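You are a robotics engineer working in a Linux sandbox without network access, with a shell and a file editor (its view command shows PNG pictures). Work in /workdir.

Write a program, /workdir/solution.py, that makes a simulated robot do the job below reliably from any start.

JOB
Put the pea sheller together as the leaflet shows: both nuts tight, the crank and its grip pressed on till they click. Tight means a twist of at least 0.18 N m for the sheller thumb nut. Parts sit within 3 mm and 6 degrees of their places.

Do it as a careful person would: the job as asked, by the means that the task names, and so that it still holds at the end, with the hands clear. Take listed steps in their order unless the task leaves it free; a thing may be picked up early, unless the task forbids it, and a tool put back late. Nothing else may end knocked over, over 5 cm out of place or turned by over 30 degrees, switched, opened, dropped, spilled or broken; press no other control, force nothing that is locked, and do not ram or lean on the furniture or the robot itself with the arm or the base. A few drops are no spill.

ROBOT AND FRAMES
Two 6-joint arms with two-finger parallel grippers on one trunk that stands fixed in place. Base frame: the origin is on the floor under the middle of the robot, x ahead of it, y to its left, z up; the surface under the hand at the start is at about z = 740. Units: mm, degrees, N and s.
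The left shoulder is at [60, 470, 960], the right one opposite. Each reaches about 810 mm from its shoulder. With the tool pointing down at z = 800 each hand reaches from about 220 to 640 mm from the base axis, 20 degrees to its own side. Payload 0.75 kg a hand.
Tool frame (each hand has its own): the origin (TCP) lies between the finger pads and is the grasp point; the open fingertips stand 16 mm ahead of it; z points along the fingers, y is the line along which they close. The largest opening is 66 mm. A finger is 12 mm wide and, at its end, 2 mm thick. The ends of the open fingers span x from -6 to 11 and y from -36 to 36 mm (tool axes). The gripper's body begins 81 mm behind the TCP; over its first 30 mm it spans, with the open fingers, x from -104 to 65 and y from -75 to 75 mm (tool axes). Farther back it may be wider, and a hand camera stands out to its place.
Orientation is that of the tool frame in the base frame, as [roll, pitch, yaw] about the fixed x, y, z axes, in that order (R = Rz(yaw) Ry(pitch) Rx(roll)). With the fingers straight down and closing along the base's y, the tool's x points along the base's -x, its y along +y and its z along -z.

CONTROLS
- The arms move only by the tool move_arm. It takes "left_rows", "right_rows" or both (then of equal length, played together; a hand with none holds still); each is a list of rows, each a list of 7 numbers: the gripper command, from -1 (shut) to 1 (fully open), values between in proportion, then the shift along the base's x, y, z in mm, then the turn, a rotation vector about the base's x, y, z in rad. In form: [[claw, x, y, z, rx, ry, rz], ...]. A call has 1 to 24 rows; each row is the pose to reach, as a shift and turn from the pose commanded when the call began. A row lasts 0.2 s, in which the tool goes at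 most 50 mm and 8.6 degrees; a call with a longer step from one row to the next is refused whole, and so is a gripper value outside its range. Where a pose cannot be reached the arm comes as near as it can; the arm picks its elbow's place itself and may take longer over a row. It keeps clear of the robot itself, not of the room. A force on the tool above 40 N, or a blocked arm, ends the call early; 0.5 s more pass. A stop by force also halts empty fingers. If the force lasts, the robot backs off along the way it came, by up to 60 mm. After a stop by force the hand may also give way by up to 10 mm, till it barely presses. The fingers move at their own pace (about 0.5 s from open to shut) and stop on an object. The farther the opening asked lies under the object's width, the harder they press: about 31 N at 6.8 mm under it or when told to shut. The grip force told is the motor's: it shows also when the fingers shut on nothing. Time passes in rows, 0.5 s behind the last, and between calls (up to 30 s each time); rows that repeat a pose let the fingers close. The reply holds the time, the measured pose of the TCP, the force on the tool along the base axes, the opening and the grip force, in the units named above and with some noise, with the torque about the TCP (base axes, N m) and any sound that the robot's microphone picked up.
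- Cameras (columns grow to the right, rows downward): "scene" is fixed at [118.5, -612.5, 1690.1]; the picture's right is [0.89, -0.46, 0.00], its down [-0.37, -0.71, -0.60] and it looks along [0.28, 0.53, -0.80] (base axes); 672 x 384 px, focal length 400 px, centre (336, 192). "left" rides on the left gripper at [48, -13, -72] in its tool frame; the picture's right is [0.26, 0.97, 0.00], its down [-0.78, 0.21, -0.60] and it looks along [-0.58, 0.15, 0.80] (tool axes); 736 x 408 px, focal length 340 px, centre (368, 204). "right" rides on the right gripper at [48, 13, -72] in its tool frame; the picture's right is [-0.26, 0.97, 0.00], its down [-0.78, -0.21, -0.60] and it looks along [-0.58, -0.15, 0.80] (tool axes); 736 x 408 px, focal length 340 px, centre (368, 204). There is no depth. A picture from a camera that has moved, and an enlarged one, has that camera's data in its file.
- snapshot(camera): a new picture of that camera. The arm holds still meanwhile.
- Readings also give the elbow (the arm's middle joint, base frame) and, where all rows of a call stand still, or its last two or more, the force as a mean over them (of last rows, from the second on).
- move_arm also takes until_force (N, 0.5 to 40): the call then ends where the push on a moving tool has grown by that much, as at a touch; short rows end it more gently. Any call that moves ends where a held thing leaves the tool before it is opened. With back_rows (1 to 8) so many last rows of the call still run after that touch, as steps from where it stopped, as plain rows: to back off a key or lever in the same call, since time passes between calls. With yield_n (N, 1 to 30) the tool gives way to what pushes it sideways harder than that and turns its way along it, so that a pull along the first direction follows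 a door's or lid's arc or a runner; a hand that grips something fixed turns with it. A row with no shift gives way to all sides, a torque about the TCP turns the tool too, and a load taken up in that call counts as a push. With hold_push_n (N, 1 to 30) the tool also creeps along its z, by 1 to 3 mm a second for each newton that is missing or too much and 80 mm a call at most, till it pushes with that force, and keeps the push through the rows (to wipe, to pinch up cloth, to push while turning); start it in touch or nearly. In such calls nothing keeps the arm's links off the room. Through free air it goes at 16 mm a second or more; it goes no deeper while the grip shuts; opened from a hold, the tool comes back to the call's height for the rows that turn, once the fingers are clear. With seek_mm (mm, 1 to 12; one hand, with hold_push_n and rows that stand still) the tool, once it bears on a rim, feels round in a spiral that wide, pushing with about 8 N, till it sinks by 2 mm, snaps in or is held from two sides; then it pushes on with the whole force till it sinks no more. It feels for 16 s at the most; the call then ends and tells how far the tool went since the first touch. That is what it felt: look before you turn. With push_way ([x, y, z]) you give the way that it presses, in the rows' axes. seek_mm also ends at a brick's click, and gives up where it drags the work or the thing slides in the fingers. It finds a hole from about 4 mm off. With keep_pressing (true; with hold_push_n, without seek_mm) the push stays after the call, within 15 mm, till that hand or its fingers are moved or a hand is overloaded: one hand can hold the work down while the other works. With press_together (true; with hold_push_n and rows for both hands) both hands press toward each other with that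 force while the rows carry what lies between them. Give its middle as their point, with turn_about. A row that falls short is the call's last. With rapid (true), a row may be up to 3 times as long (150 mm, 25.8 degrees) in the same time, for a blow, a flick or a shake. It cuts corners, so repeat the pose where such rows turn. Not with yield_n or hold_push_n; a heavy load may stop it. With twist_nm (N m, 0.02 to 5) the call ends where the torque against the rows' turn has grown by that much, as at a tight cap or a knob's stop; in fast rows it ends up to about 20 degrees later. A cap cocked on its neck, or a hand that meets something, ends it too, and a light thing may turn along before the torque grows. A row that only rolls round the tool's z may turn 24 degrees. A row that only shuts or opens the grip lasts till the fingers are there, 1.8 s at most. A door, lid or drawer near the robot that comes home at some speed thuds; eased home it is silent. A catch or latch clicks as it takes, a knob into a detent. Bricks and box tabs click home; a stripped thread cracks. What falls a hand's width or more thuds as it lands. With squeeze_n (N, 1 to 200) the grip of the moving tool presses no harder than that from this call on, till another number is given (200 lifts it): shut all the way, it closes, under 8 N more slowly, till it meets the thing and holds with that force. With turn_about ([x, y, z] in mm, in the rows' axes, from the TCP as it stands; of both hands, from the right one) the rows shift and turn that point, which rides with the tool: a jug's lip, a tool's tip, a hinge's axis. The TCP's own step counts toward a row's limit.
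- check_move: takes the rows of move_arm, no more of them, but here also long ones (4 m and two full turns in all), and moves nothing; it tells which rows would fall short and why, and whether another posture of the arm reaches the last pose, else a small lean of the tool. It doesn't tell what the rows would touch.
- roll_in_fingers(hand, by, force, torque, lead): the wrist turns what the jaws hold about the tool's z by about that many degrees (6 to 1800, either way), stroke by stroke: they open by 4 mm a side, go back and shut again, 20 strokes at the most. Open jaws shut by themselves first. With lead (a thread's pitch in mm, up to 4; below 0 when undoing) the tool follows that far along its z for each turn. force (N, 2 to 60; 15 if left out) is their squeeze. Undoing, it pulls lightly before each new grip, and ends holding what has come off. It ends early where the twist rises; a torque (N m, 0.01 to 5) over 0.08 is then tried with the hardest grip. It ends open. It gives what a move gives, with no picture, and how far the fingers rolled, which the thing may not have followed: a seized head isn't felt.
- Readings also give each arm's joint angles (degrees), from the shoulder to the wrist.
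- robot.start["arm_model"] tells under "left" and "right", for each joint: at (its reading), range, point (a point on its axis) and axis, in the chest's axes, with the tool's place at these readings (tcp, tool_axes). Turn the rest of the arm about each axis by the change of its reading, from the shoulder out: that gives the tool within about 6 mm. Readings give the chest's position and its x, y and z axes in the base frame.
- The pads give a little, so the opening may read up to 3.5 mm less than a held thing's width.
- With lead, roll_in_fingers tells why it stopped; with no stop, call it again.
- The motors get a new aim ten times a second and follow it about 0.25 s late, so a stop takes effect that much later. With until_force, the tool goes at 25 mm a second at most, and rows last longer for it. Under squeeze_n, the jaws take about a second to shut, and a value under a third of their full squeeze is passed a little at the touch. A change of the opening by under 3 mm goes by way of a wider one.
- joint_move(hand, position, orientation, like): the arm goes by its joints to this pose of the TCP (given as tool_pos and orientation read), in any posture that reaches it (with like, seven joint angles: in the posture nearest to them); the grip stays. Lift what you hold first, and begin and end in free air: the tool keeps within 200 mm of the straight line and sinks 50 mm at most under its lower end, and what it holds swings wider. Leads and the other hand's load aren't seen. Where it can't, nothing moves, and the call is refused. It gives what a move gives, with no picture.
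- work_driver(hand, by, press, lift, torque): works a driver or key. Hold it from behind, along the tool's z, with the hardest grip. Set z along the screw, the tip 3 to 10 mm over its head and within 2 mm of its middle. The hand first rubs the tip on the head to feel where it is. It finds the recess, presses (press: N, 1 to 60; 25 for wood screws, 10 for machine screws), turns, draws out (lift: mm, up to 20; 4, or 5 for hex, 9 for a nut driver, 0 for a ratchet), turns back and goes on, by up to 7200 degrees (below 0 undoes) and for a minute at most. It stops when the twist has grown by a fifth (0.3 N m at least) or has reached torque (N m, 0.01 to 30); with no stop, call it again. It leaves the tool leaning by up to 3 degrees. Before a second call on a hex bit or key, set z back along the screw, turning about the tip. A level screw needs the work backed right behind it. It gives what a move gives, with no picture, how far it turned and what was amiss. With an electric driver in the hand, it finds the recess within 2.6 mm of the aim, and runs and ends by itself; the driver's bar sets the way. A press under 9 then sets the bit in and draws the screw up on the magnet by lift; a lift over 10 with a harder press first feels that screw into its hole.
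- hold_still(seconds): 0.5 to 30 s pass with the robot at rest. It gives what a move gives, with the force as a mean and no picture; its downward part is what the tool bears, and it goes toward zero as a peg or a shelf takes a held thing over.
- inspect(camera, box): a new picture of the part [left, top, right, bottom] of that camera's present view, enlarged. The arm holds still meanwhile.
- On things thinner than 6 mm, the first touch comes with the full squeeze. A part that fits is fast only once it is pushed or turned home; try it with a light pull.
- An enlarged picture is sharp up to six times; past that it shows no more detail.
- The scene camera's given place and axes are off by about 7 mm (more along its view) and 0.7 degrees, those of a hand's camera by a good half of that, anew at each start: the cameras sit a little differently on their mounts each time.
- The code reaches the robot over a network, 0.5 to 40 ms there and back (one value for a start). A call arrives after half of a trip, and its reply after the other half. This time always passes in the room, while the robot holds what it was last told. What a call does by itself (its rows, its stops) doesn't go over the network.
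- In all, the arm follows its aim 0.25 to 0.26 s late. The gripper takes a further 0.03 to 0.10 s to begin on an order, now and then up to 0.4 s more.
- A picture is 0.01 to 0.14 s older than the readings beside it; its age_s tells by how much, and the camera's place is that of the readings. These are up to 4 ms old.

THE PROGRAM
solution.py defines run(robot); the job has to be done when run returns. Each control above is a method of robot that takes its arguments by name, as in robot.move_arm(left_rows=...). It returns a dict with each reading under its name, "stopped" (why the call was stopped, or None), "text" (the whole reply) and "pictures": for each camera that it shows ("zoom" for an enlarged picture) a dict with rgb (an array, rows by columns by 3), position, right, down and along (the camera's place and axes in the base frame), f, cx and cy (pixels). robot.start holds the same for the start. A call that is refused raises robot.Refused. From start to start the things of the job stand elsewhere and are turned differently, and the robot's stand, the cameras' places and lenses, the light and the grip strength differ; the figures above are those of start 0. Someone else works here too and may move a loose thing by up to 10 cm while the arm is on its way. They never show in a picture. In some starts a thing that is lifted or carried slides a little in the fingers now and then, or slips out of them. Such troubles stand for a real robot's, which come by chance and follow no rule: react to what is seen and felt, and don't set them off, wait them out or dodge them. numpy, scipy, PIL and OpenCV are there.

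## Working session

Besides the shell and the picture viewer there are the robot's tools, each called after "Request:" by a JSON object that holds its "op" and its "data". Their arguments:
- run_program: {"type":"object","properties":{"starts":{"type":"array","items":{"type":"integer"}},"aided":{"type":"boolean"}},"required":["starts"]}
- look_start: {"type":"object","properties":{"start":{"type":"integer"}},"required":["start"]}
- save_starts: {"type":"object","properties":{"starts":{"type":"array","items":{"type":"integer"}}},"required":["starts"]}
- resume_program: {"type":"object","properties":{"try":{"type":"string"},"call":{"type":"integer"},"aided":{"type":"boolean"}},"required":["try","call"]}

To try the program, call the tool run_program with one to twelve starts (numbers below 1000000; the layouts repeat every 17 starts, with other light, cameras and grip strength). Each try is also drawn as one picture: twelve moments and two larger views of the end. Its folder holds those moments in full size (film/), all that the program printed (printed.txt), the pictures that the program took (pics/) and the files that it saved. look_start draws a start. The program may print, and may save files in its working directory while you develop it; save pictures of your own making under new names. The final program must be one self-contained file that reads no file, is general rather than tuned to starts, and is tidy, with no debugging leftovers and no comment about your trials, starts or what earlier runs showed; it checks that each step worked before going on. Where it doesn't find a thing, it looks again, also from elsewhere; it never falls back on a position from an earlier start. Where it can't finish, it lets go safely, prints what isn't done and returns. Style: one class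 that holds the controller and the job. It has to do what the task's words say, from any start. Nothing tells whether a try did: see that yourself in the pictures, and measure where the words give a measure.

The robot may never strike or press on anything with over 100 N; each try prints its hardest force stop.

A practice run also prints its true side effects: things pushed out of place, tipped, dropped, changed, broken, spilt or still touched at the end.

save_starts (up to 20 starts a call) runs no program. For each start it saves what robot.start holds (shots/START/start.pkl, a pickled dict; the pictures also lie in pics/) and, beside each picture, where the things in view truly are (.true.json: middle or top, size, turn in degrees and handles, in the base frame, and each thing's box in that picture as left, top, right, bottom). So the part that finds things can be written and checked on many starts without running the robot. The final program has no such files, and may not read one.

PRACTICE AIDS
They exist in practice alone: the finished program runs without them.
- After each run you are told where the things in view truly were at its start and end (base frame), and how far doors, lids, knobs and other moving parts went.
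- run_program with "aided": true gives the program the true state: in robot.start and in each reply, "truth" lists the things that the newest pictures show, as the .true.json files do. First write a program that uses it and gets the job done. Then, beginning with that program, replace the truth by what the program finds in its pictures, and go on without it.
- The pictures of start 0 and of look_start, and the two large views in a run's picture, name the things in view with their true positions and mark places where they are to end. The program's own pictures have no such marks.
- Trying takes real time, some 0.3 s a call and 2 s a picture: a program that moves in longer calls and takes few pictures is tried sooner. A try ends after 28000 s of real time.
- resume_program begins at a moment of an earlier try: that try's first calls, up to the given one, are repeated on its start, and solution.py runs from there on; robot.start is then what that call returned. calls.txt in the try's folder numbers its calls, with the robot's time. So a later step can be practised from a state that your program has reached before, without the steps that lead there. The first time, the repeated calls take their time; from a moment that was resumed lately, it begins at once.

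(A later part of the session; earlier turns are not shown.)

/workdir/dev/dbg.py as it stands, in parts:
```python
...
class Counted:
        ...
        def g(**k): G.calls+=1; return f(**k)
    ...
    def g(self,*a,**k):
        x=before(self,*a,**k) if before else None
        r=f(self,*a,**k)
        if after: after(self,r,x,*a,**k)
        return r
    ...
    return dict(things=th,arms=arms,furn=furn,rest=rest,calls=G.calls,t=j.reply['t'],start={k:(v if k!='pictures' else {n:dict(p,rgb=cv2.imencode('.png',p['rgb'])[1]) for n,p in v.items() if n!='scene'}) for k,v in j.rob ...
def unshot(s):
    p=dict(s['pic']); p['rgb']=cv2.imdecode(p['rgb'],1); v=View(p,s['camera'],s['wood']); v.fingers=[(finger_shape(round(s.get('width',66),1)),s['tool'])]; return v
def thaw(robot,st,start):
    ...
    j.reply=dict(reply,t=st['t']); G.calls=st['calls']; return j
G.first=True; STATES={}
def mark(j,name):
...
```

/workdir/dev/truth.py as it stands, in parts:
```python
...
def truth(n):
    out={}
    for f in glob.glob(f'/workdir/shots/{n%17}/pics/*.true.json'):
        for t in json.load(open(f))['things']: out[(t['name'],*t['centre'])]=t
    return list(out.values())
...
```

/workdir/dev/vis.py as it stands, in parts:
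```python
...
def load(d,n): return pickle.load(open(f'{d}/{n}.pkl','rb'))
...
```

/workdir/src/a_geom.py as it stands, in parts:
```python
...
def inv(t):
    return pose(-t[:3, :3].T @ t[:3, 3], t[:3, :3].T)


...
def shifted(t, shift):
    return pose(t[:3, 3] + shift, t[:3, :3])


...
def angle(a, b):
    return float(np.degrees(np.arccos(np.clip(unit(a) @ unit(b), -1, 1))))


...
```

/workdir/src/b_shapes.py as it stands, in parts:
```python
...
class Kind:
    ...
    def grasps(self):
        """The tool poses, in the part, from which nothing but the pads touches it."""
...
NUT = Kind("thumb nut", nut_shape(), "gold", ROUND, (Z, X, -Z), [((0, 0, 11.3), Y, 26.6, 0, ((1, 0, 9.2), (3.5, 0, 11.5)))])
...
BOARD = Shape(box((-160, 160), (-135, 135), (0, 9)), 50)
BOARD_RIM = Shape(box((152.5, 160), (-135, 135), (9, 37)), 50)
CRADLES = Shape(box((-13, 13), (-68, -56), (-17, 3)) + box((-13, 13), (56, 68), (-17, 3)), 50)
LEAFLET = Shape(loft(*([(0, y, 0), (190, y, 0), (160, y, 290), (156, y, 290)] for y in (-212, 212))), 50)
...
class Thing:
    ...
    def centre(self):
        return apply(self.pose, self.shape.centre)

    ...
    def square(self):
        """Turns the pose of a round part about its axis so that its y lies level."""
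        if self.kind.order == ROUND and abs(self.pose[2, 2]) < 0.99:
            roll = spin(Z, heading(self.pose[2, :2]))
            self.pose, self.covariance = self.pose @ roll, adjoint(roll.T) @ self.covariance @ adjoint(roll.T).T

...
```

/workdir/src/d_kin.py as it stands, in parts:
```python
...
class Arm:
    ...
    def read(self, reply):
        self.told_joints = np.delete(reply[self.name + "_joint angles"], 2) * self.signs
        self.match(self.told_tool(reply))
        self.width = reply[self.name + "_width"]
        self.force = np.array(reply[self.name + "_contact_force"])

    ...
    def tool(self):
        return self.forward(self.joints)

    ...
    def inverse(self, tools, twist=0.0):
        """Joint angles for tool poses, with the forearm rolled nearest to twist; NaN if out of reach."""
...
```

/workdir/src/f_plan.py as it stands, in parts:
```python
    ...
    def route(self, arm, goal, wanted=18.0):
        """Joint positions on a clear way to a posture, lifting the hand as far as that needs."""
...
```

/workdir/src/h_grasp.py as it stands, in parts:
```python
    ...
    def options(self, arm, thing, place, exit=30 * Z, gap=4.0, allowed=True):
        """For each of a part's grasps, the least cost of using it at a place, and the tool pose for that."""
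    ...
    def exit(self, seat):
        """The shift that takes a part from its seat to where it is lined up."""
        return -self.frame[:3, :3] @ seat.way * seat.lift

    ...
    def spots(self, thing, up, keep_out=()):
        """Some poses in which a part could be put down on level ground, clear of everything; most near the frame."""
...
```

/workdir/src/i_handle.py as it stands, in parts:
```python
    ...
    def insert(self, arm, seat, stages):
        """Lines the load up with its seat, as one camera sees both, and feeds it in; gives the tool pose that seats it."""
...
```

```bash
cd /workdir; grep -v " sight" runs/021_start0/o.txt | cut -c1-260
```

```text
===== [568 634s] bridge cpu 0 wall 0
[572 642s] prepare bridge right at [ 476.8 -440.4  758.7] moved [ 0.  -0.7  0.2] tilt 4.9 m 0.88 w 12 way [ 0.3  0.  -1. ] spot None v 0
[581 652s] pick width 11.5 fit 0.81 333.75 [ 0.1  0.7 -0.6] hold-nom [ 0.  -0.2 -0.  -1.  -0.   0.2]
[582 652s] gauge 0.79 230 d [ 0.5  0.1  0.2 -0.4  0.1  0.7] w 11.5 v 2
[585 657s] gauge 0.77 218 d [ 0.1  0.2 -0.  -0.6  0.1  0.3] w 11.5 v 4
[587 659s]   settle True [0.5 0.2 0.5] [ 0.2  0.1 -0. ] n 1
[593 667s] feed True [-0.9  0.5  0.4] [ 0.4 -0.2 -0. ] calls 6
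[599 672s] misfit bridge 0.81 1.09 0.43 v 6
===== [599 672s] nut cpu 3 wall 67
[602 680s] prepare thumb nut left at [489.6 174.9 753.9] moved [0.8 0.7 0.1] tilt 91.2 m 0.64 w 26.6 way [-1.  0. -0.] spot [314.1 225.7 763. ] v 7
[613 692s] pick width 25.3 fit 0.56 292.8 [ 0.3  0.4 -0.3] hold-nom [-0.   0.5  0.  -0.8 -0.  -0.5]
[614 692s] gauge 0.57 235 d [ 0.  -1.6  0.5  0.1  0.  -0.2] w 25.3 v 9
[616 695s] gauge 0.57 236 d [-0.  -0.2  0.2  0.  -0.1 -0. ] w 25.3 v 10
[618 697s]   settle True [ 0.8  1.3 -0.4] [ 0.  0. -0.] n 1
[625 710s] prepare thumb nut left at [313.9 217.6 763.1] moved [ 1.5 -1.5  0.7] tilt 90.9 m 0.79 w 26.6 way [-1.  0. -0.] spot [421.2 164.9 754. ] v 11
[633 720s] pick width 25.9 fit 0.67 259.2 [-0.1 -0.4 -0. ] hold-nom [-0.   0.3 -0.   0.3  0.  -0.8]
[634 720s] gauge 0.76 204 d [ 0.  -0.2 -0.3 -0.1  0.   0.1] w 25.9 v 13
[636 729s] gauge 0.72 203 d [ 0.   0.2 -0.1  0.1  0.   0.1] w 25.9 v 14
[638 732s]   settle True [ 0.2 -1.2  0.8] [-0.1 -0.  -0.1] n 1
[645 739s] prepare thumb nut left at [416.2 158.2 754.2] moved [ 1.4 -4.   0.9] tilt 91.0 m 0.74 w 26.6 way [-1.  0. -0.] spot [277. 161. 754.] v 15
[657 752s] pick width 25.5 fit 0.63 261.6 [-0.2  0.4  0.1] hold-nom [ 0.  -0.5 -0.   0.7 -0.   0.4]
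[658 752s] gauge 0.72 193 d [-0.  -0.1 -0.2  0.9 -0.   0.7] w 25.5 v 17
[661 763s] gauge 0.72 193 d [ 0.  -0.2 -0.1 -0.  -0.  -0. ] w 25.5 v 18
[662 764s]   settle True [-0.1  0.6  0.4] [0.3 0.1 0.1] n 0
[670 778s] prepare thumb nut left at [274.8 169.  754. ] moved [-4.8  1.2  0. ] tilt 89.2 m 0.68 w 26.6 way [-0.9  0.  -0.5] spot [379.6 138.3 754. ] v 19
[680 790s] pick width 0.0 fit 0.63 236.4 [-0.1  0.   0.1] hold-nom [ 0.  -0.3 -0.   0.3 -0.   0.2]
[680 790s] SETBACK the thumb nut has left the fingers v 20
[698 807s] prepare thumb nut left at [265.  171.5 753.9] moved [-0.1 -0.3  0.2] tilt 90.5 m 0.73 w 26.6 way [-1.   0.  -0.3] spot [353.7 156.9 754. ] v 33
[707 818s] pick width 26.0 fit 0.47 259.2 [0.1 0.8 0.1] hold-nom [ 0.   0.  -0.  -0.5 -0.  -0.6]
[708 818s] gauge 0.56 247 d [-0.1  1.1  0.4 -0.3  0.1  0.6] w 26.0 v 35
[710 826s] gauge 0.56 245 d [ 0.1 -0.1 -0.5 -0.1  0.1  0.3] w 26.0 v 36
[711 828s]   settle True [0.  1.7 0.3] [ 0.1  0.3 -0. ] n 0
[718 835s] prepare thumb nut left at [357.4 165.5 754.1] moved [-1.8  2.1  0.9] tilt 91.9 m 0.65 w 26.6 way [-1.   0.  -0.3] spot [404.1 146.2 754. ] v 37
[730 848s] pick width 25.5 fit 0.51 255.6 [ 0.   0.2 -0.2] hold-nom [-0.  -0.4 -0.  -0.6  0.   0.7]
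[731 848s] gauge 0.54 227 d [ 0.1  1.5 -0.5  0.  -0.   0.8] w 25.5 v 39
[733 854s] gauge 0.51 227 d [-0.1 -0.1  0.2 -0.   0.1  0. ] w 25.5 v 40
[734 855s]   settle True [-0.7 -1.3  1.1] [ 0.3  0.  -0.3] n 0
Traceback (most recent call last):
  File "solution.py", line 2172, in run
    try: mark(j,name); f()
                       ~^^
  File "solution.py", line 2171, in <lambda>
    for name,f in (('bridge',lambda:j.install(j.steps[7][0])),('nut',lambda:nut(j,j.steps[8][0])),('crank',lambda:press(j,j.steps[9][0])),('grip',lambda:press(j,j.steps[10][0]))):
                                                                            ~~~^^^^^^^^^^^^^^^^^
  File "solution.py", line 2140, in nut
    arm=take(j,seat); R=j.frame[:3,:3]; j.gauge(arm); twin=j.bring(arm,j.frame@seat.place,j.exit(seat),2.5)
                                        ~~~~~~~^^^^^
  File "solution.py", line 2052, in g
    x=before(self,*a,**k) if before else None
      ~~~~~~^^^^^^^^^^^^^
  File "solution.py", line 2081, in <lambda>
    hook('gauge',lambda j,r,x,arm:(r.score,round(r.length),'d',_gd(j,arm,x),'w',arm.width,'v',len(SHOTS)-1),lambda j,arm:arm.hold)
                                                                                                                         ^^^^^^^^
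AttributeError: 'NoneType' object has no attribute 'hold'

===== [738 859s] crank cpu 57 wall 375
[742 868s] prepare crank right at [ 380.3 -374.4  763.7] moved [-0.1  0.6 -0.5] tilt 0.2 m 0.82 w 24 way [ 0.3  0.  -1. ] spot [317.4 -91.1 740.4] v 41
[751 885s] pick width 22.1 fit 0.58 232.5 [0.1 0.1 0.3] hold-nom [-0.  -0.1 -0.  -0.1  0.  -0.6]
[752 885s] gauge 0.73 284 d [-0.2 -1.   1.3 -1.1  0.1  1.1] w 22.1 v 43
[755 905s] gauge 0.73 287 d [-0.3  0.  -0.1 -0.1 -0.1  0.3] w 22.1 v 44
[756 906s]   settle True [-0.4  1.1 -0.2] [-0.3 -0.6  0.3] n 0
[764 927s] prepare crank left at [339.1 -91.5 754.6] moved [-3.1 -0.6  0.7] tilt 0.7 m 0.68 w 24 way [ 0.5  0.  -0.9] spot None v 45
[776 941s] pick width 22.4 fit 0.59 469.5 [ 0.9  0.3 -1.2] hold-nom [ 0.  -0.5  0.   1.1  0.   0.9]
[777 941s] gauge 0.59 344 d [-0.1 -0.1 -0.3 -2.3  0.1  1.5] w 22.4 v 47
[779 961s] !! move_arm ["left hand out of reach, approached as far as the arm can: row 6 (row 6: the arm can't take that pose from this posture; short by 9.0 mm and 7.0 degrees)"] ['stopped', 'text', 't', 'pictures']
Traceback (most recent call last):
  File "solution.py", line 2172, in run
    try: mark(j,name); f()
                       ~^^
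  File "solution.py", line 2171, in <lambda>
    for name,f in (('bridge',lambda:j.install(j.steps[7][0])),('nut',lambda:nut(j,j.steps[8][0])),('crank',lambda:press(j,j.steps[9][0])),('grip',lambda:press(j,j.steps[10][0]))):
                                                                                                                  ~~~~~^^^^^^^^^^^^^^^^^
  File "solution.py", line 2163, in press
    arm=take(j,seat); thing=arm.load; tool=j.insert(arm,seat,[seat.mouth-6]); way=j.frame[:3,:3]@seat.way; mark(j,'at mouth'); f0=j.frame
                                           ~~~~~~~~^^^^^^^^^^^^^^^^^^^^^^^^^
  File "solution.py", line 1863, in insert
    seen = self.check_frame(arm)
  File "solution.py", line 1064, in check_frame
    raise Setback("the frame isn't where it was")
<run_path>.Setback: the frame isn't where it was

===== [780 961s] end cpu 94 wall 546
```

View /workdir/runs/021_start0/film.png

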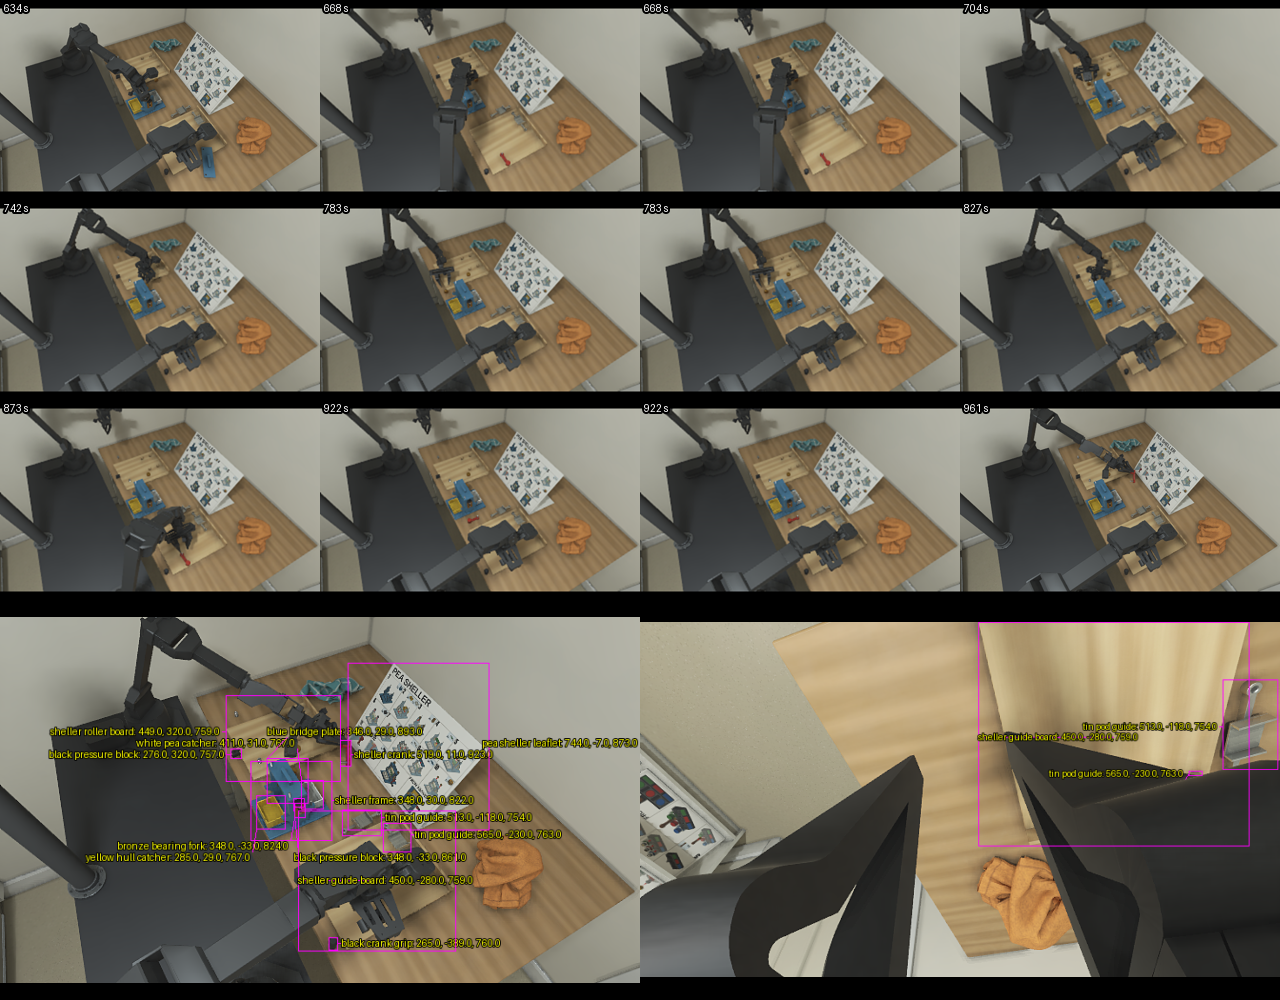

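```bash
cd /workdir; cat dev/sim.py dev/sh.py dev/mv.py dev/t21.py dev/truth.py; cat tab.py; cat runs/021_start0/calls.txt | tail -8 | cut -c1-200
```

```text
exec(open('/workdir/dev/vis.py').read())
NM={'bearing fork':'fork','green roller':'green','cream roller':'cream','pressure block':'block','spring':'spring','pod guide':'guide','bridge':'bridge','thumb nut':'nut','crank':'sheller crank','crank grip':'grip','white pea catcher':'white','yellow hull catcher':'yellow'}
def world(d):
    n=int(d.split('start')[1]); st=load(d,'state'); S=load(d,'shots')
    j=PeaSheller(FakeRobot(n)); j.frame=st['frame']; j.map_furniture([shot(S[i]) for i in st['views']])
    j.things=[Thing(KINDS[t['name']],t['pose'],t['cov'],None,t['merit']) for t in st['things']]
    j.weed()
    for t in j.things:
        t.covariance=t.covariance+spread(0,10); j.rest(t)
    return j
# usage: sh.py run idx... ; draws last fit (red) and its start (green)
exec(open('/workdir/dev/vis.py').read())
KINDS['frame']=FRAME
ims=[]; args=sys.argv[1:]; sc=float(os.environ.get('SC',0.6)); nc=int(os.environ.get('NC',3))
for a in args:
    if not a.lstrip('-').isdigit(): S=load('runs/'+a,'shots'); continue
    s=S[int(a)]; v=shot(s); items=[]; txt='%s %s'%(a,s['by'][0])
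    if s['fits'] and not os.environ.get('RAW'):
        n,p0,p1,score,l=max(s['fits'],key=lambda f:f[3]); items=[(KINDS[n].shape,p1)]; txt+=' %s %.2f'%(n,score)
    ims.append(draw(v,items,sc=sc,txt=txt))
sheet(ims,nc)
exec(open('/workdir/dev/vis.py').read())
M=load(sys.argv[1],'moves'); a,b=int(sys.argv[2]),int(sys.argv[3])
for m in M:
    if a<=m['call']<=b: print(m['call'],m['h'][0],'F' if m['free'] else '-','want',m['path'][-1]-m['q0'],'did',m['q1']-m['q0'],'lead',m['a1']+m['off']-m['q1'],'sag',m['sag'])
print(m['q1'])
exec(open('/workdir/dev/vis.py').read())
def nut(r=13.6,top=13.0,h0=6.0,h1=16.3,H=17.0,hole=4.0,hub=7.3):
    pieces = lathe((0, 0, 0), Z, [(hub, 0), (hub, h0)]) + lathe((0, 0, 0), Z, [(r, h0), (r, h1), (top, H)])
    return Shape(pieces + rim((0, 0, H), Z, hole) + rim((0, 0, 0), Z, hole), 1.2)
def spring(r=6.8,inner=4.2,a=0.3,b=17.7):
    return Shape(lathe((0, 0, 0), Z, [(r, a), (r, b)]) + rim((0, 0, b), Z, inner) + rim((0, 0, a), Z, inner), 1.0)
def data(name):
    D=[]
    for d in sorted(glob.glob('runs/015_*')):
        S=load(d,'shots'); St=load(d,'states'); st=St[min(k for k in St if k!='start')]
        boards=[T for k,(s,T) in st['furn'].items() if k.endswith('board')]; table=st['rest']['frame'][2,3]
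        for s in S:
            if not s['fits']: continue
            n,p0,p1,score,l=max(s['fits'],key=lambda f:f[3])
            if n==name and score>0.5:
                v=shot(s); c=p1[:3,3]; c=v.eye+(c-v.eye)*1.045; e=[(np.abs(c-b[:3,3])[:2]-(160,135)).max() for b in boards]
                D.append((v,pose(c,p1[:3,:3]),None if s['by'][0]=='gauge' or min(map(abs,e))<12 else table+9*(min(e)<0)))
    return D
def ev(shape,D):
    F=[v.fit(shape,p,spread(5,8),reach=1.5,rounds=12) for v,p,g in D]
    gaps=[(apply(f.pose,shape.corners)[:,2].min()-g)/(v.eye[2]-g)*100 for f,(v,p,g) in zip(F,D) if g]
    return np.mean([f.score for f in F]),np.median(gaps),np.std(gaps),F
if __name__=='__main__':
  for name,f,P in (('thumb nut',nut,dict(top=(12.6,13.2),h0=(5.5,6.5),h1=(15.8,16.6),hole=(3.7,4.3),hub=(7,7.6),r=(13.5,))),('spring',spring,dict(inner=(3.8,4.6,5),b=(17.2,18.2),r=(6.7,)))):
    D=data(name); print(name,len(D),ev(f(),D)[:3])
    for k,vals in P.items():
        for x in vals: print(k,x,np.round(ev(f(**{k:x}),D)[:3],3).tolist())
  F=ev(spring(),D)[3]; sheet([draw(v,[(spring(),f.pose)],sc=1.3,crop=(260,260),gain=1.8) for (v,p,g),f in list(zip(D,F))[:18]],6)
import json,glob
def truth(n):
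    out={}
    for f in glob.glob(f'/workdir/shots/{n%17}/pics/*.true.json'):
        for t in json.load(open(f))['things']: out[(t['name'],*t['centre'])]=t
    return list(out.values())
if __name__=='__main__':
    for n in range(17): print(n,len(truth(n)),[t['name'] for t in truth(n) if 'crank' in t['name']])
import json,pickle,sys
for s in range(17):
    seen={}
    for c in ('scene','left','right'):
        d=json.load(open(f'shots/{s}/pics/000_{c}.true.json'))
        for t in d['things']:
            seen[(t['name'],tuple(t['centre']))]=t
    st=pickle.load(open(f'shots/{s}/start.pkl','rb'))
    print('== start',s,st['left_tool_pos'],st['right_tool_pos'],st['chest position'], st['pictures']['scene']['position'])
    for k,t in sorted(seen.items()):
        print('  ',t['name'].ljust(24),[int(v) for v in t['centre']],int(t['yaw']),t['tilt'],[int(v) for v in t['foot_top_z']], {k:v for k,v in t.items() if k not in('name','centre','yaw','tilt','foot_top_z','box','size')} or '')
773 938.3 s move_arm
774 939.0 s move_arm
775 940.0 s move_arm
776 941.3 s move_arm
777 941.3 s inspect
778 958.9 s move_arm
779 960.6 s move_arm
780 960.7 s snapshot
```

```bash
cd /workdir; python3 - <<'E'
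import json,glob
for s in range(17):
    d={}
    for f in glob.glob(f'shots/{s}/**/*.true.json',recursive=True):
        t=json.load(open(f))
        things=t if isinstance(t,list) else t.get('things',t)
        for x in things:
            d[(x['name'],tuple(round(v) for v in x['middle']))]=x
    if s==0: print(list(d.values())[0])
    print(s,[(k[0].split()[-1],k[1],tuple(round(v) for v in x['size'])) for k,x in d.items() if any(w in k[0] for w in ('nut','crank'))])
E
```

```text
Traceback (most recent call last):
  File "<stdin>", line 8, in <module>
KeyError: 'middle'
```

```bash
cd /workdir; cat dev/vis.py; python3 - <<'E'
import sys; sys.path.insert(0,'dev')
from truth import truth
for n in range(17):
    T=truth(n)
    fr=[t for t in T if 'frame' in t['name']][0]
    print(n,'frame',[int(v) for v in fr['centre'][:2]],int(fr['yaw']),[(t['name'].split()[-1],[int(v) for v in t['centre'][:2]],int(t['tilt'])) for t in T if any(w in t['name'] for w in ('nut','crank'))])
import collections
C=collections.Counter((t['name'],int(round(t['tilt']/15)*15)) for n in range(17) for t in truth(n))
print(sorted(C.items()))
E
```

```text
import os; os.environ['OMP_NUM_THREADS']='1'
import pickle,sys,json,glob,time
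for _f in sorted(glob.glob('/workdir/src/*.py'))[:1]: pass
exec(compile(''.join(open(f).read() for f in sorted(glob.glob('/workdir/src/*.py'))),'/workdir/solution.py','exec'))
np.set_printoptions(precision=2,suppress=True,linewidth=170)
from PIL import Image
def campose(p): return pose(p['position'],orthonormal(np.array([p['right'],p['down'],p['along']]).T))
def mkview(p): return View(p,campose(p))
def draw(v,items,others=(),sc=1,flip=True,crop=None,txt=None,gain=1):
    im=cv2.resize(np.clip(v.rgb*float(gain),0,255).astype(np.uint8),None,fx=sc,fy=sc,interpolation=cv2.INTER_CUBIC if sc>=1 else cv2.INTER_AREA).copy()
    cols=[(255,0,0),(0,255,0),(255,255,0),(255,0,255),(0,255,255)]
    for k,(s,T) in enumerate(items):
        P,t,w,_=v.visible(s,T,[o for o in list(others)+list(items) if o[1] is not T],most=5000,fingers=False)
        for u in v.project(apply(T,P)): cv2.circle(im,tuple((((u+.5)*sc-.5)*16).astype(int)),12,cols[k%5],-1,cv2.LINE_AA,4)
    if crop is not None:
        s,T=items[0]; c=(v.project(apply(T,s.centre))*sc).astype(int); im=cv2.getRectSubPix(im,crop,(float(np.clip(c[0],crop[0]/2,max(crop[0]/2,im.shape[1]-crop[0]/2))),float(np.clip(c[1],crop[1]/2,max(crop[1]/2,im.shape[0]-crop[1]/2)))))
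    if flip: im=im[::-1,::-1].copy()
    if txt: cv2.putText(im,txt,(3,14),0,0.5,(255,255,255),1,cv2.LINE_AA)
    return im
def sheet(ims,nc,out='/workdir/v/a.png'):
    h=max(i.shape[0] for i in ims); w=max(i.shape[1] for i in ims)
    M=np.zeros((h*((len(ims)+nc-1)//nc),w*nc,3),np.uint8)
    for k,i in enumerate(ims): M[k//nc*h:k//nc*h+i.shape[0],k%nc*w:k%nc*w+i.shape[1]]=i
    Image.fromarray(M).save(out)
class FakeRobot:
    def __init__(s,n): s.start=pickle.load(open(f'/workdir/shots/{n}/start.pkl','rb'))
KINDS={k.name:k for k in KIT}
def shot(s):
    p=dict(s['pic'])
    if p['rgb'].ndim<3: p['rgb']=cv2.imdecode(p['rgb'],1)
    v=View(p,s['camera'],s.get('wood',(.17,.31))); v.fingers=[(finger_shape(round(s.get('width',66),1)),s['tool'])]; return v
def load(d,n): return pickle.load(open(f'{d}/{n}.pkl','rb'))
exec(open('/workdir/dev/truth.py').read().split('if __name__')[0])
0 frame [366, 42] 86 [('nut', [494, 170], 90), ('nut', [469, 234], 0)]
1 frame [465, 137] -75 [('nut', [447, 487], 0), ('nut', [689, 390], 0)]
2 frame [554, 0] -83 [('nut', [391, 178], 0), ('nut', [583, 394], 0), ('crank', [575, -410], 0)]
3 frame [535, 75] -90 [('nut', [350, 160], 0), ('nut', [348, 104], 0)]
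4 frame [496, 60] -97 [('nut', [363, 230], 0), ('nut', [316, -89], 0), ('crank', [434, -302], 0)]
5 frame [514, 1] -78 [('nut', [442, 298], 0), ('nut', [478, 132], 0)]
6 frame [535, -25] -90 [('nut', [511, 86], 0), ('nut', [348, 494], 0)]
7 frame [559, -6] 91 [('nut', [384, 92], 0), ('nut', [459, 420], 0)]
8 frame [445, -29] -89 [('nut', [469, 285], 0), ('nut', [668, 90], 0)]
9 frame [530, 25] -87 [('nut', [357, 314], 0), ('nut', [309, 359], 0)]
10 frame [439, 91] 109 [('nut', [624, 138], 0), ('nut', [475, 395], 0)]
11 frame [535, 25] -90 [('nut', [522, 234], 0), ('nut', [559, 142], 0)]
12 frame [485, 25] -90 [('nut', [419, 201], 0), ('crank', [442, -103], 0), ('grip', [329, 10], 0)]
13 frame [552, 16] -96 [('nut', [430, 233], 0), ('nut', [457, 330], 0)]
14 frame [512, 165] 149 [('nut', [330, 562], 46), ('nut', [343, 430], 0)]
15 frame [368, 166] -87 [('nut', [268, 443], 0), ('nut', [478, 312], 0)]
16 frame [501, -26] -93 [('nut', [655, 273], 0), ('nut', [351, 98], 0)]
[(('black crank grip', 0), 1), (('black pressure block', 0), 24), (('black pressure block', 15), 5), (('black pressure block', 30), 4), (('black pressure block', 90), 1), (('blue bridge plate', 0), 16), (('blue bridge plate', 15), 1), (('bronze bearing fork', 0), 30), (('bronze bearing fork', 90), 3), (('cream top roller', 90), 17), (('green drive roller', 90), 17), (('roller spring', 0), 29), (('roller spring', 90), 3), (('sheller crank', 0), 3), (('sheller frame', 0), 17), (('sheller thumb nut', 0), 31), (('sheller thumb nut', 45), 1), (('sheller thumb nut', 90), 1), (('tin pod guide', 0), 34), (('white pea catcher', 0), 15), (('white pea catcher', 15), 2), (('yellow hull catcher', 0), 15), (('yellow hull catcher', 15), 2)]
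```

```bash
cd /workdir; cat > dev/off.py <<'E'
exec(open('/workdir/dev/vis.py').read())
_d=open('/workdir/dev/dbg.py').read()
class G: calls=0; first=False
SHAPES=dict(BOARD=BOARD,BOARD_RIM=BOARD_RIM,CRADLES=CRADLES,LEAFLET=LEAFLET)
exec(_d[_d.index('def unshot'):_d.index('G.first=True; STATES')])
class R0: start={'t':0}
def state(run,call=None):
    S=load('/workdir/runs/'+run,'states')
    if call is None: print({k:v['name'] for k,v in S.items() if k!='start'}); call=max(k for k in S if k!='start')
    return thaw(R0(),S[call],S['start'])
def tilt(T): return round(angle(T[:3,2],Z),1)
E
python3 - <<'E'
exec(open('/workdir/dev/off.py').read())
M=load('runs/021_start0','moves')
for m in M[-3:]: print(m['call'],m['h'],m['q0'],m['path'][-1],m['q1'],m['a1'])
j=state('021_start0')
arm=j.arms[0]; print(arm.joints,arm.hold, j.frame)
seat=j.steps[9][0]
T=shifted(j.frame@seat.place@inv(arm.hold),j.exit(seat)); print(T, arm.inverse(T))
m=M[-2]; arm.told_joints=m['q1']-arm.offsets
t=time.time(); p=j.route(arm,arm.inverse(T)); print(time.time()-t); print(p[::6])
E
```

```text
774 left [-74.91  65.58  42.42  31.77  67.05 -86.04] [-74.62  65.58  42.42  30.86  67.05 -85.55] [-74.64  65.55  42.36  31.08  67.08 -85.57] [-76.14  64.43  40.93  33.59  65.42 -85.18]
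776 left [-74.63  65.59  42.21  30.95  67.36 -85.29] [-74.85  62.62  42.78  31.15  69.42 -84.46] [-74.61  61.98  43.79  30.99  68.85 -84.5 ] [-76.51  59.97  41.65  33.9   68.06 -84.07]
779 left [-74.61  62.21  43.43  30.99  69.03 -84.49] [-23.53  28.76 129.52  79.31 -54.   155.63] [-44.11  28.97  90.12  56.21   2.97  61.22] [-25.03  29.1  128.39  81.86 -55.9  156.02]
{568: 'bridge', 599: 'nut', 738: 'crank', 780: 'end'}
[-44.11  28.97  90.15  55.57   2.89  61.84] [[-0.87  0.   -0.49  8.53]
 [ 0.    1.    0.    0.08]
 [ 0.49 -0.   -0.87 23.78]
 [ 0.    0.    0.    1.  ]] [[ -0.01  -1.     0.   345.92]
 [  1.    -0.01  -0.    33.68]
 [  0.     0.     1.   740.42]
 [  0.     0.     0.     1.  ]]
[[  0.    -1.     0.01 344.6 ]
 [ -0.49  -0.01  -0.87 173.77]
 [  0.87  -0.    -0.49 817.68]
 [  0.     0.     0.     1.  ]] [-23.53  28.76 129.52  79.31 -54.   155.63]
11.985710620880127
[[-74.61  61.21  42.5   30.73  70.65 -83.44]
 [-74.61  56.55  34.71  29.17  81.45 -77.06]
 [-72.2   53.7   37.94  31.9   76.83 -66.08]
 [-69.31  51.2   43.38  35.48  69.14 -54.18]
 [-66.42  48.7   48.81  39.06  61.44 -42.29]
 [-63.53  46.21  54.24  42.65  53.75 -30.39]
 [-60.64  43.71  59.67  46.23  46.05 -18.49]
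 [-57.75  41.21  65.11  49.81  38.36  -6.6 ]
 [-54.86  38.72  70.54  53.4   30.66   5.3 ]
 [-51.96  36.22  75.97  56.98  22.96  17.2 ]
 [-49.07  33.72  81.4   60.56  15.27  29.09]
 [-46.18  31.23  86.84  64.14   7.57  40.99]
 [-43.29  28.73  92.27  67.73  -0.12  52.89]
 [-40.4   26.24  97.7   71.31  -7.82  64.79]
 [-37.51  23.74 103.13  74.89 -15.51  76.68]
 [-34.62  21.24 108.56  78.47 -23.21  88.58]
 [-31.72  18.75 114.    82.06 -30.9  100.48]
 [-28.83  16.25 119.43  85.64 -38.6  112.37]
 [-25.94  13.75 124.86  89.22 -46.3  124.27]
 [-23.53  13.23 129.4   91.03 -52.83 136.13]
 [-23.53  22.54 129.47  84.   -53.53 147.83]]
```

```bash
cd /workdir; python3 - <<'E'
exec(open('/workdir/dev/off.py').read())
n=0
for d in sorted(glob.glob('runs/01[3-9]*')+glob.glob('runs/02*')):
    try: M=load(d,'moves')
    except Exception: continue
    for m in M:
        n+=1
        if m['q0'][4]*m['path'][-1][4]<0: print(d[5:],m['call'],m['h'][0],m['q0'].round(),m['path'][-1].round(),np.abs(m['q1']-m['path'][-1]).max().round(1))
print(n)
E
grep -h "out of reach" runs/0[12]*/o.txt | cut -c1-220 | head -20; grep -n "joint_move" dev/*.py | cut -c1-260
```

```text
021_start0 779 l [-75.  62.  43.  31.  69. -84.] [-24.  29. 130.  79. -54. 156.] 94.4
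1373
[779 961s] !! move_arm ["left hand out of reach, approached as far as the arm can: row 6 (row 6: the arm can't take that pose from this posture; short by 9.0 mm and 7.0 degrees)"] ['stopped', 'text', 't', 'pictures']
dev/e1.py:6:    b.last=robot.joint_move(hand=h,position=list(p),orientation=list(Rot.from_matrix(R).as_euler('xyz',degrees=True))); b.cmd[h]=(p,R)
dev/e8.py:5:    j.call('joint_move',hand='left',position=[420,100,900],orientation=[180,0,180]); print(j.reply['text'][:400])
```

```bash
cd /workdir; grep -n "inverse(" src/*.py | grep -n "\[3\])\|twist" | cut -c1-170; cat dev/sub.py; python3 - <<'E'
exec(open('/workdir/dev/off.py').read())
j=state('021_start0',599)
th=[t for t in j.things if t.kind is NUT]; print([(t.centre,tilt(t.pose)) for t in th])
t=min(th,key=lambda t:t.centre[1]); t.square()
print([(g.tool[:3,2].round(2).tolist(),g.tool[:3,0].round(1).tolist(),g.cost) for g in NUT.grasps if g.cost==0])
for arm in j.arms:
    c,T=j.options(arm,t,t.pose); print(arm.name,[(NUT.grasps[k].tool[:3,2].round(2).tolist(),round(c[k],1)) for k in range(len(c)) if np.isfinite(c[k])])
P=j.spots(t,Z); print(len(P))
arm=j.arms[0]
for p in P[:6]:
    c,T=j.options(arm,t,p); print(p[:3,3],[(NUT.grasps[k].tool[2,2].round(2).tolist(),round(c[k],1)) for k in range(len(c)) if np.isfinite(c[k]) and NUT.grasps[k].tool[2,2]>-0.8])
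E
```

```text
1:src/d_kin.py:95:    def inverse(self, tools, twist=0.0):
2:src/d_kin.py:147:            joints = self.inverse(tool, previous[3])
3:src/f_plan.py:83:            lifted = arm.inverse(shifted(tool, Z * (height - tool[2, 3]) + back * inward), joints[3])
9:src/i_handle.py:58:        self.travel(arm, arm.inverse(tool @ pose((0, 0, -STANDOFF)), joints[3]))
11:src/i_handle.py:125:            self.follow(arm, arm.inverse(shifted(tool, beyond * way), arm.joints[3]), 0.12, free=False)
13:src/i_handle.py:187:                    self.follow(arm, arm.inverse(np.array(circle + [goal]), arm.joints[3]), 0.15, free=False)
def sub(p,*pairs):
    p='/workdir/'+p; s=open(p).read()
    for a,b in pairs:
        assert a in s,(p,a); s=s.replace(a,b)
    open(p,'w').write(s)
def cut(p,a,b,new):
    p='/workdir/'+p; s=open(p).read(); i=s.index(a); k=s.index(b,i+1) if b else len(s); open(p,'w').write(s[:i]+new+s[k:])
[(array([488.84, 174.19, 753.77]), 90.0), (array([463.69, 237.81, 758.44]), 3.0)]
[([0.0, 0.0, -1.0], [-1.0, 0.0, 0.0], 0), ([-0.26, 0.0, -0.97], [-1.0, 0.0, 0.3], 0), ([-0.26, 0.0, -0.97], [1.0, 0.0, -0.3], 0), ([-0.5, 0.0, -0.87], [-0.9, 0.0, 0.5], 0), ([-0.5, 0.0, -0.87], [0.9, 0.0, -0.5], 0), ([-0.71, 0.0, -0.71], [-0.7, 0.0, 0.7], 0), ([-0.71, 0.0, -0.71], [0.7, 0.0, -0.7], 0), ([-0.87, 0.0, -0.5], [-0.5, 0.0, 0.9], 0), ([-0.87, 0.0, -0.5], [0.5, 0.0, -0.9], 0), ([-0.97, 0.0, -0.26], [-0.3, 0.0, 1.0], 0), ([-0.97, 0.0, -0.26], [0.3, 0.0, -1.0], 0), ([-1.0, 0.0, -0.0], [-0.0, 0.0, 1.0], 0), ([-1.0, 0.0, -0.0], [0.0, 0.0, -1.0], 0), ([-0.97, 0.0, 0.26], [0.3, -0.0, 1.0], 0), ([-0.97, 0.0, 0.26], [-0.3, 0.0, -1.0], 0), ([-0.87, 0.0, 0.5], [0.5, -0.0, 0.9], 0), ([-0.87, 0.0, 0.5], [-0.5, 0.0, -0.9], 0), ([-0.71, 0.0, 0.71], [0.7, -0.0, 0.7], 0), ([-0.71, 0.0, 0.71],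 [-0.7, 0.0, -0.7], 0), ([-0.5, 0.0, 0.87], [0.9, -0.0, 0.5], 0), ([-0.5, 0.0, 0.87], [-0.9, 0.0, -0.5], 0), ([-0.26, 0.0, 0.97], [1.0, -0.0, 0.3], 0), ([-0.26, 0.0, 0.97], [-1.0, 0.0, -0.3], 0), ([-0.0, 0.0, 1.0], [1.0, -0.0, 0.0], 0)]
left [([-0.97, 0.0, -0.26], np.float64(1.3)), ([-0.97, 0.0, -0.26], np.float64(1.2)), ([-0.97, 0.0, -0.26], np.float64(1.4)), ([-0.97, 0.0, -0.26], np.float64(1.4)), ([-1.0, 0.0, -0.0], np.float64(0.3)), ([-1.0, 0.0, -0.0], np.float64(0.3)), ([-1.0, 0.0, -0.0], np.float64(0.3)), ([-1.0, 0.0, -0.0], np.float64(0.3)), ([-0.97, 0.0, 0.26], np.float64(0.5)), ([-0.97, 0.0, 0.26], np.float64(0.5)), ([-0.97, 0.0, 0.26], np.float64(0.5)), ([-0.97, 0.0, 0.26], np.float64(0.5)), ([-0.87, 0.0, 0.5], np.float64(1.1)), ([-0.87, 0.0, 0.5], np.float64(1.1)), ([-0.87, 0.0, 0.5], np.float64(1.6)), ([-0.87, 0.0, 0.5], np.float64(1.1))]
right []
83
[ 455.13 -221.    749.41] []
[ 460.82 -231.38  749.41] []
[ 298.55 -111.64  740.41] []
[518.06 338.89 749.41] [(-0.71, np.float64(1.9)), (-0.71, np.float64(1.9)), (-0.71, np.float64(6.9)), (-0.71, np.float64(2.0))]
[479.92  90.5  740.41] [(-0.71, np.float64(9.7)), (-0.71, np.float64(8.4)), (-0.71, np.float64(2.8))]
[453.4  -75.39 740.41] []
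```

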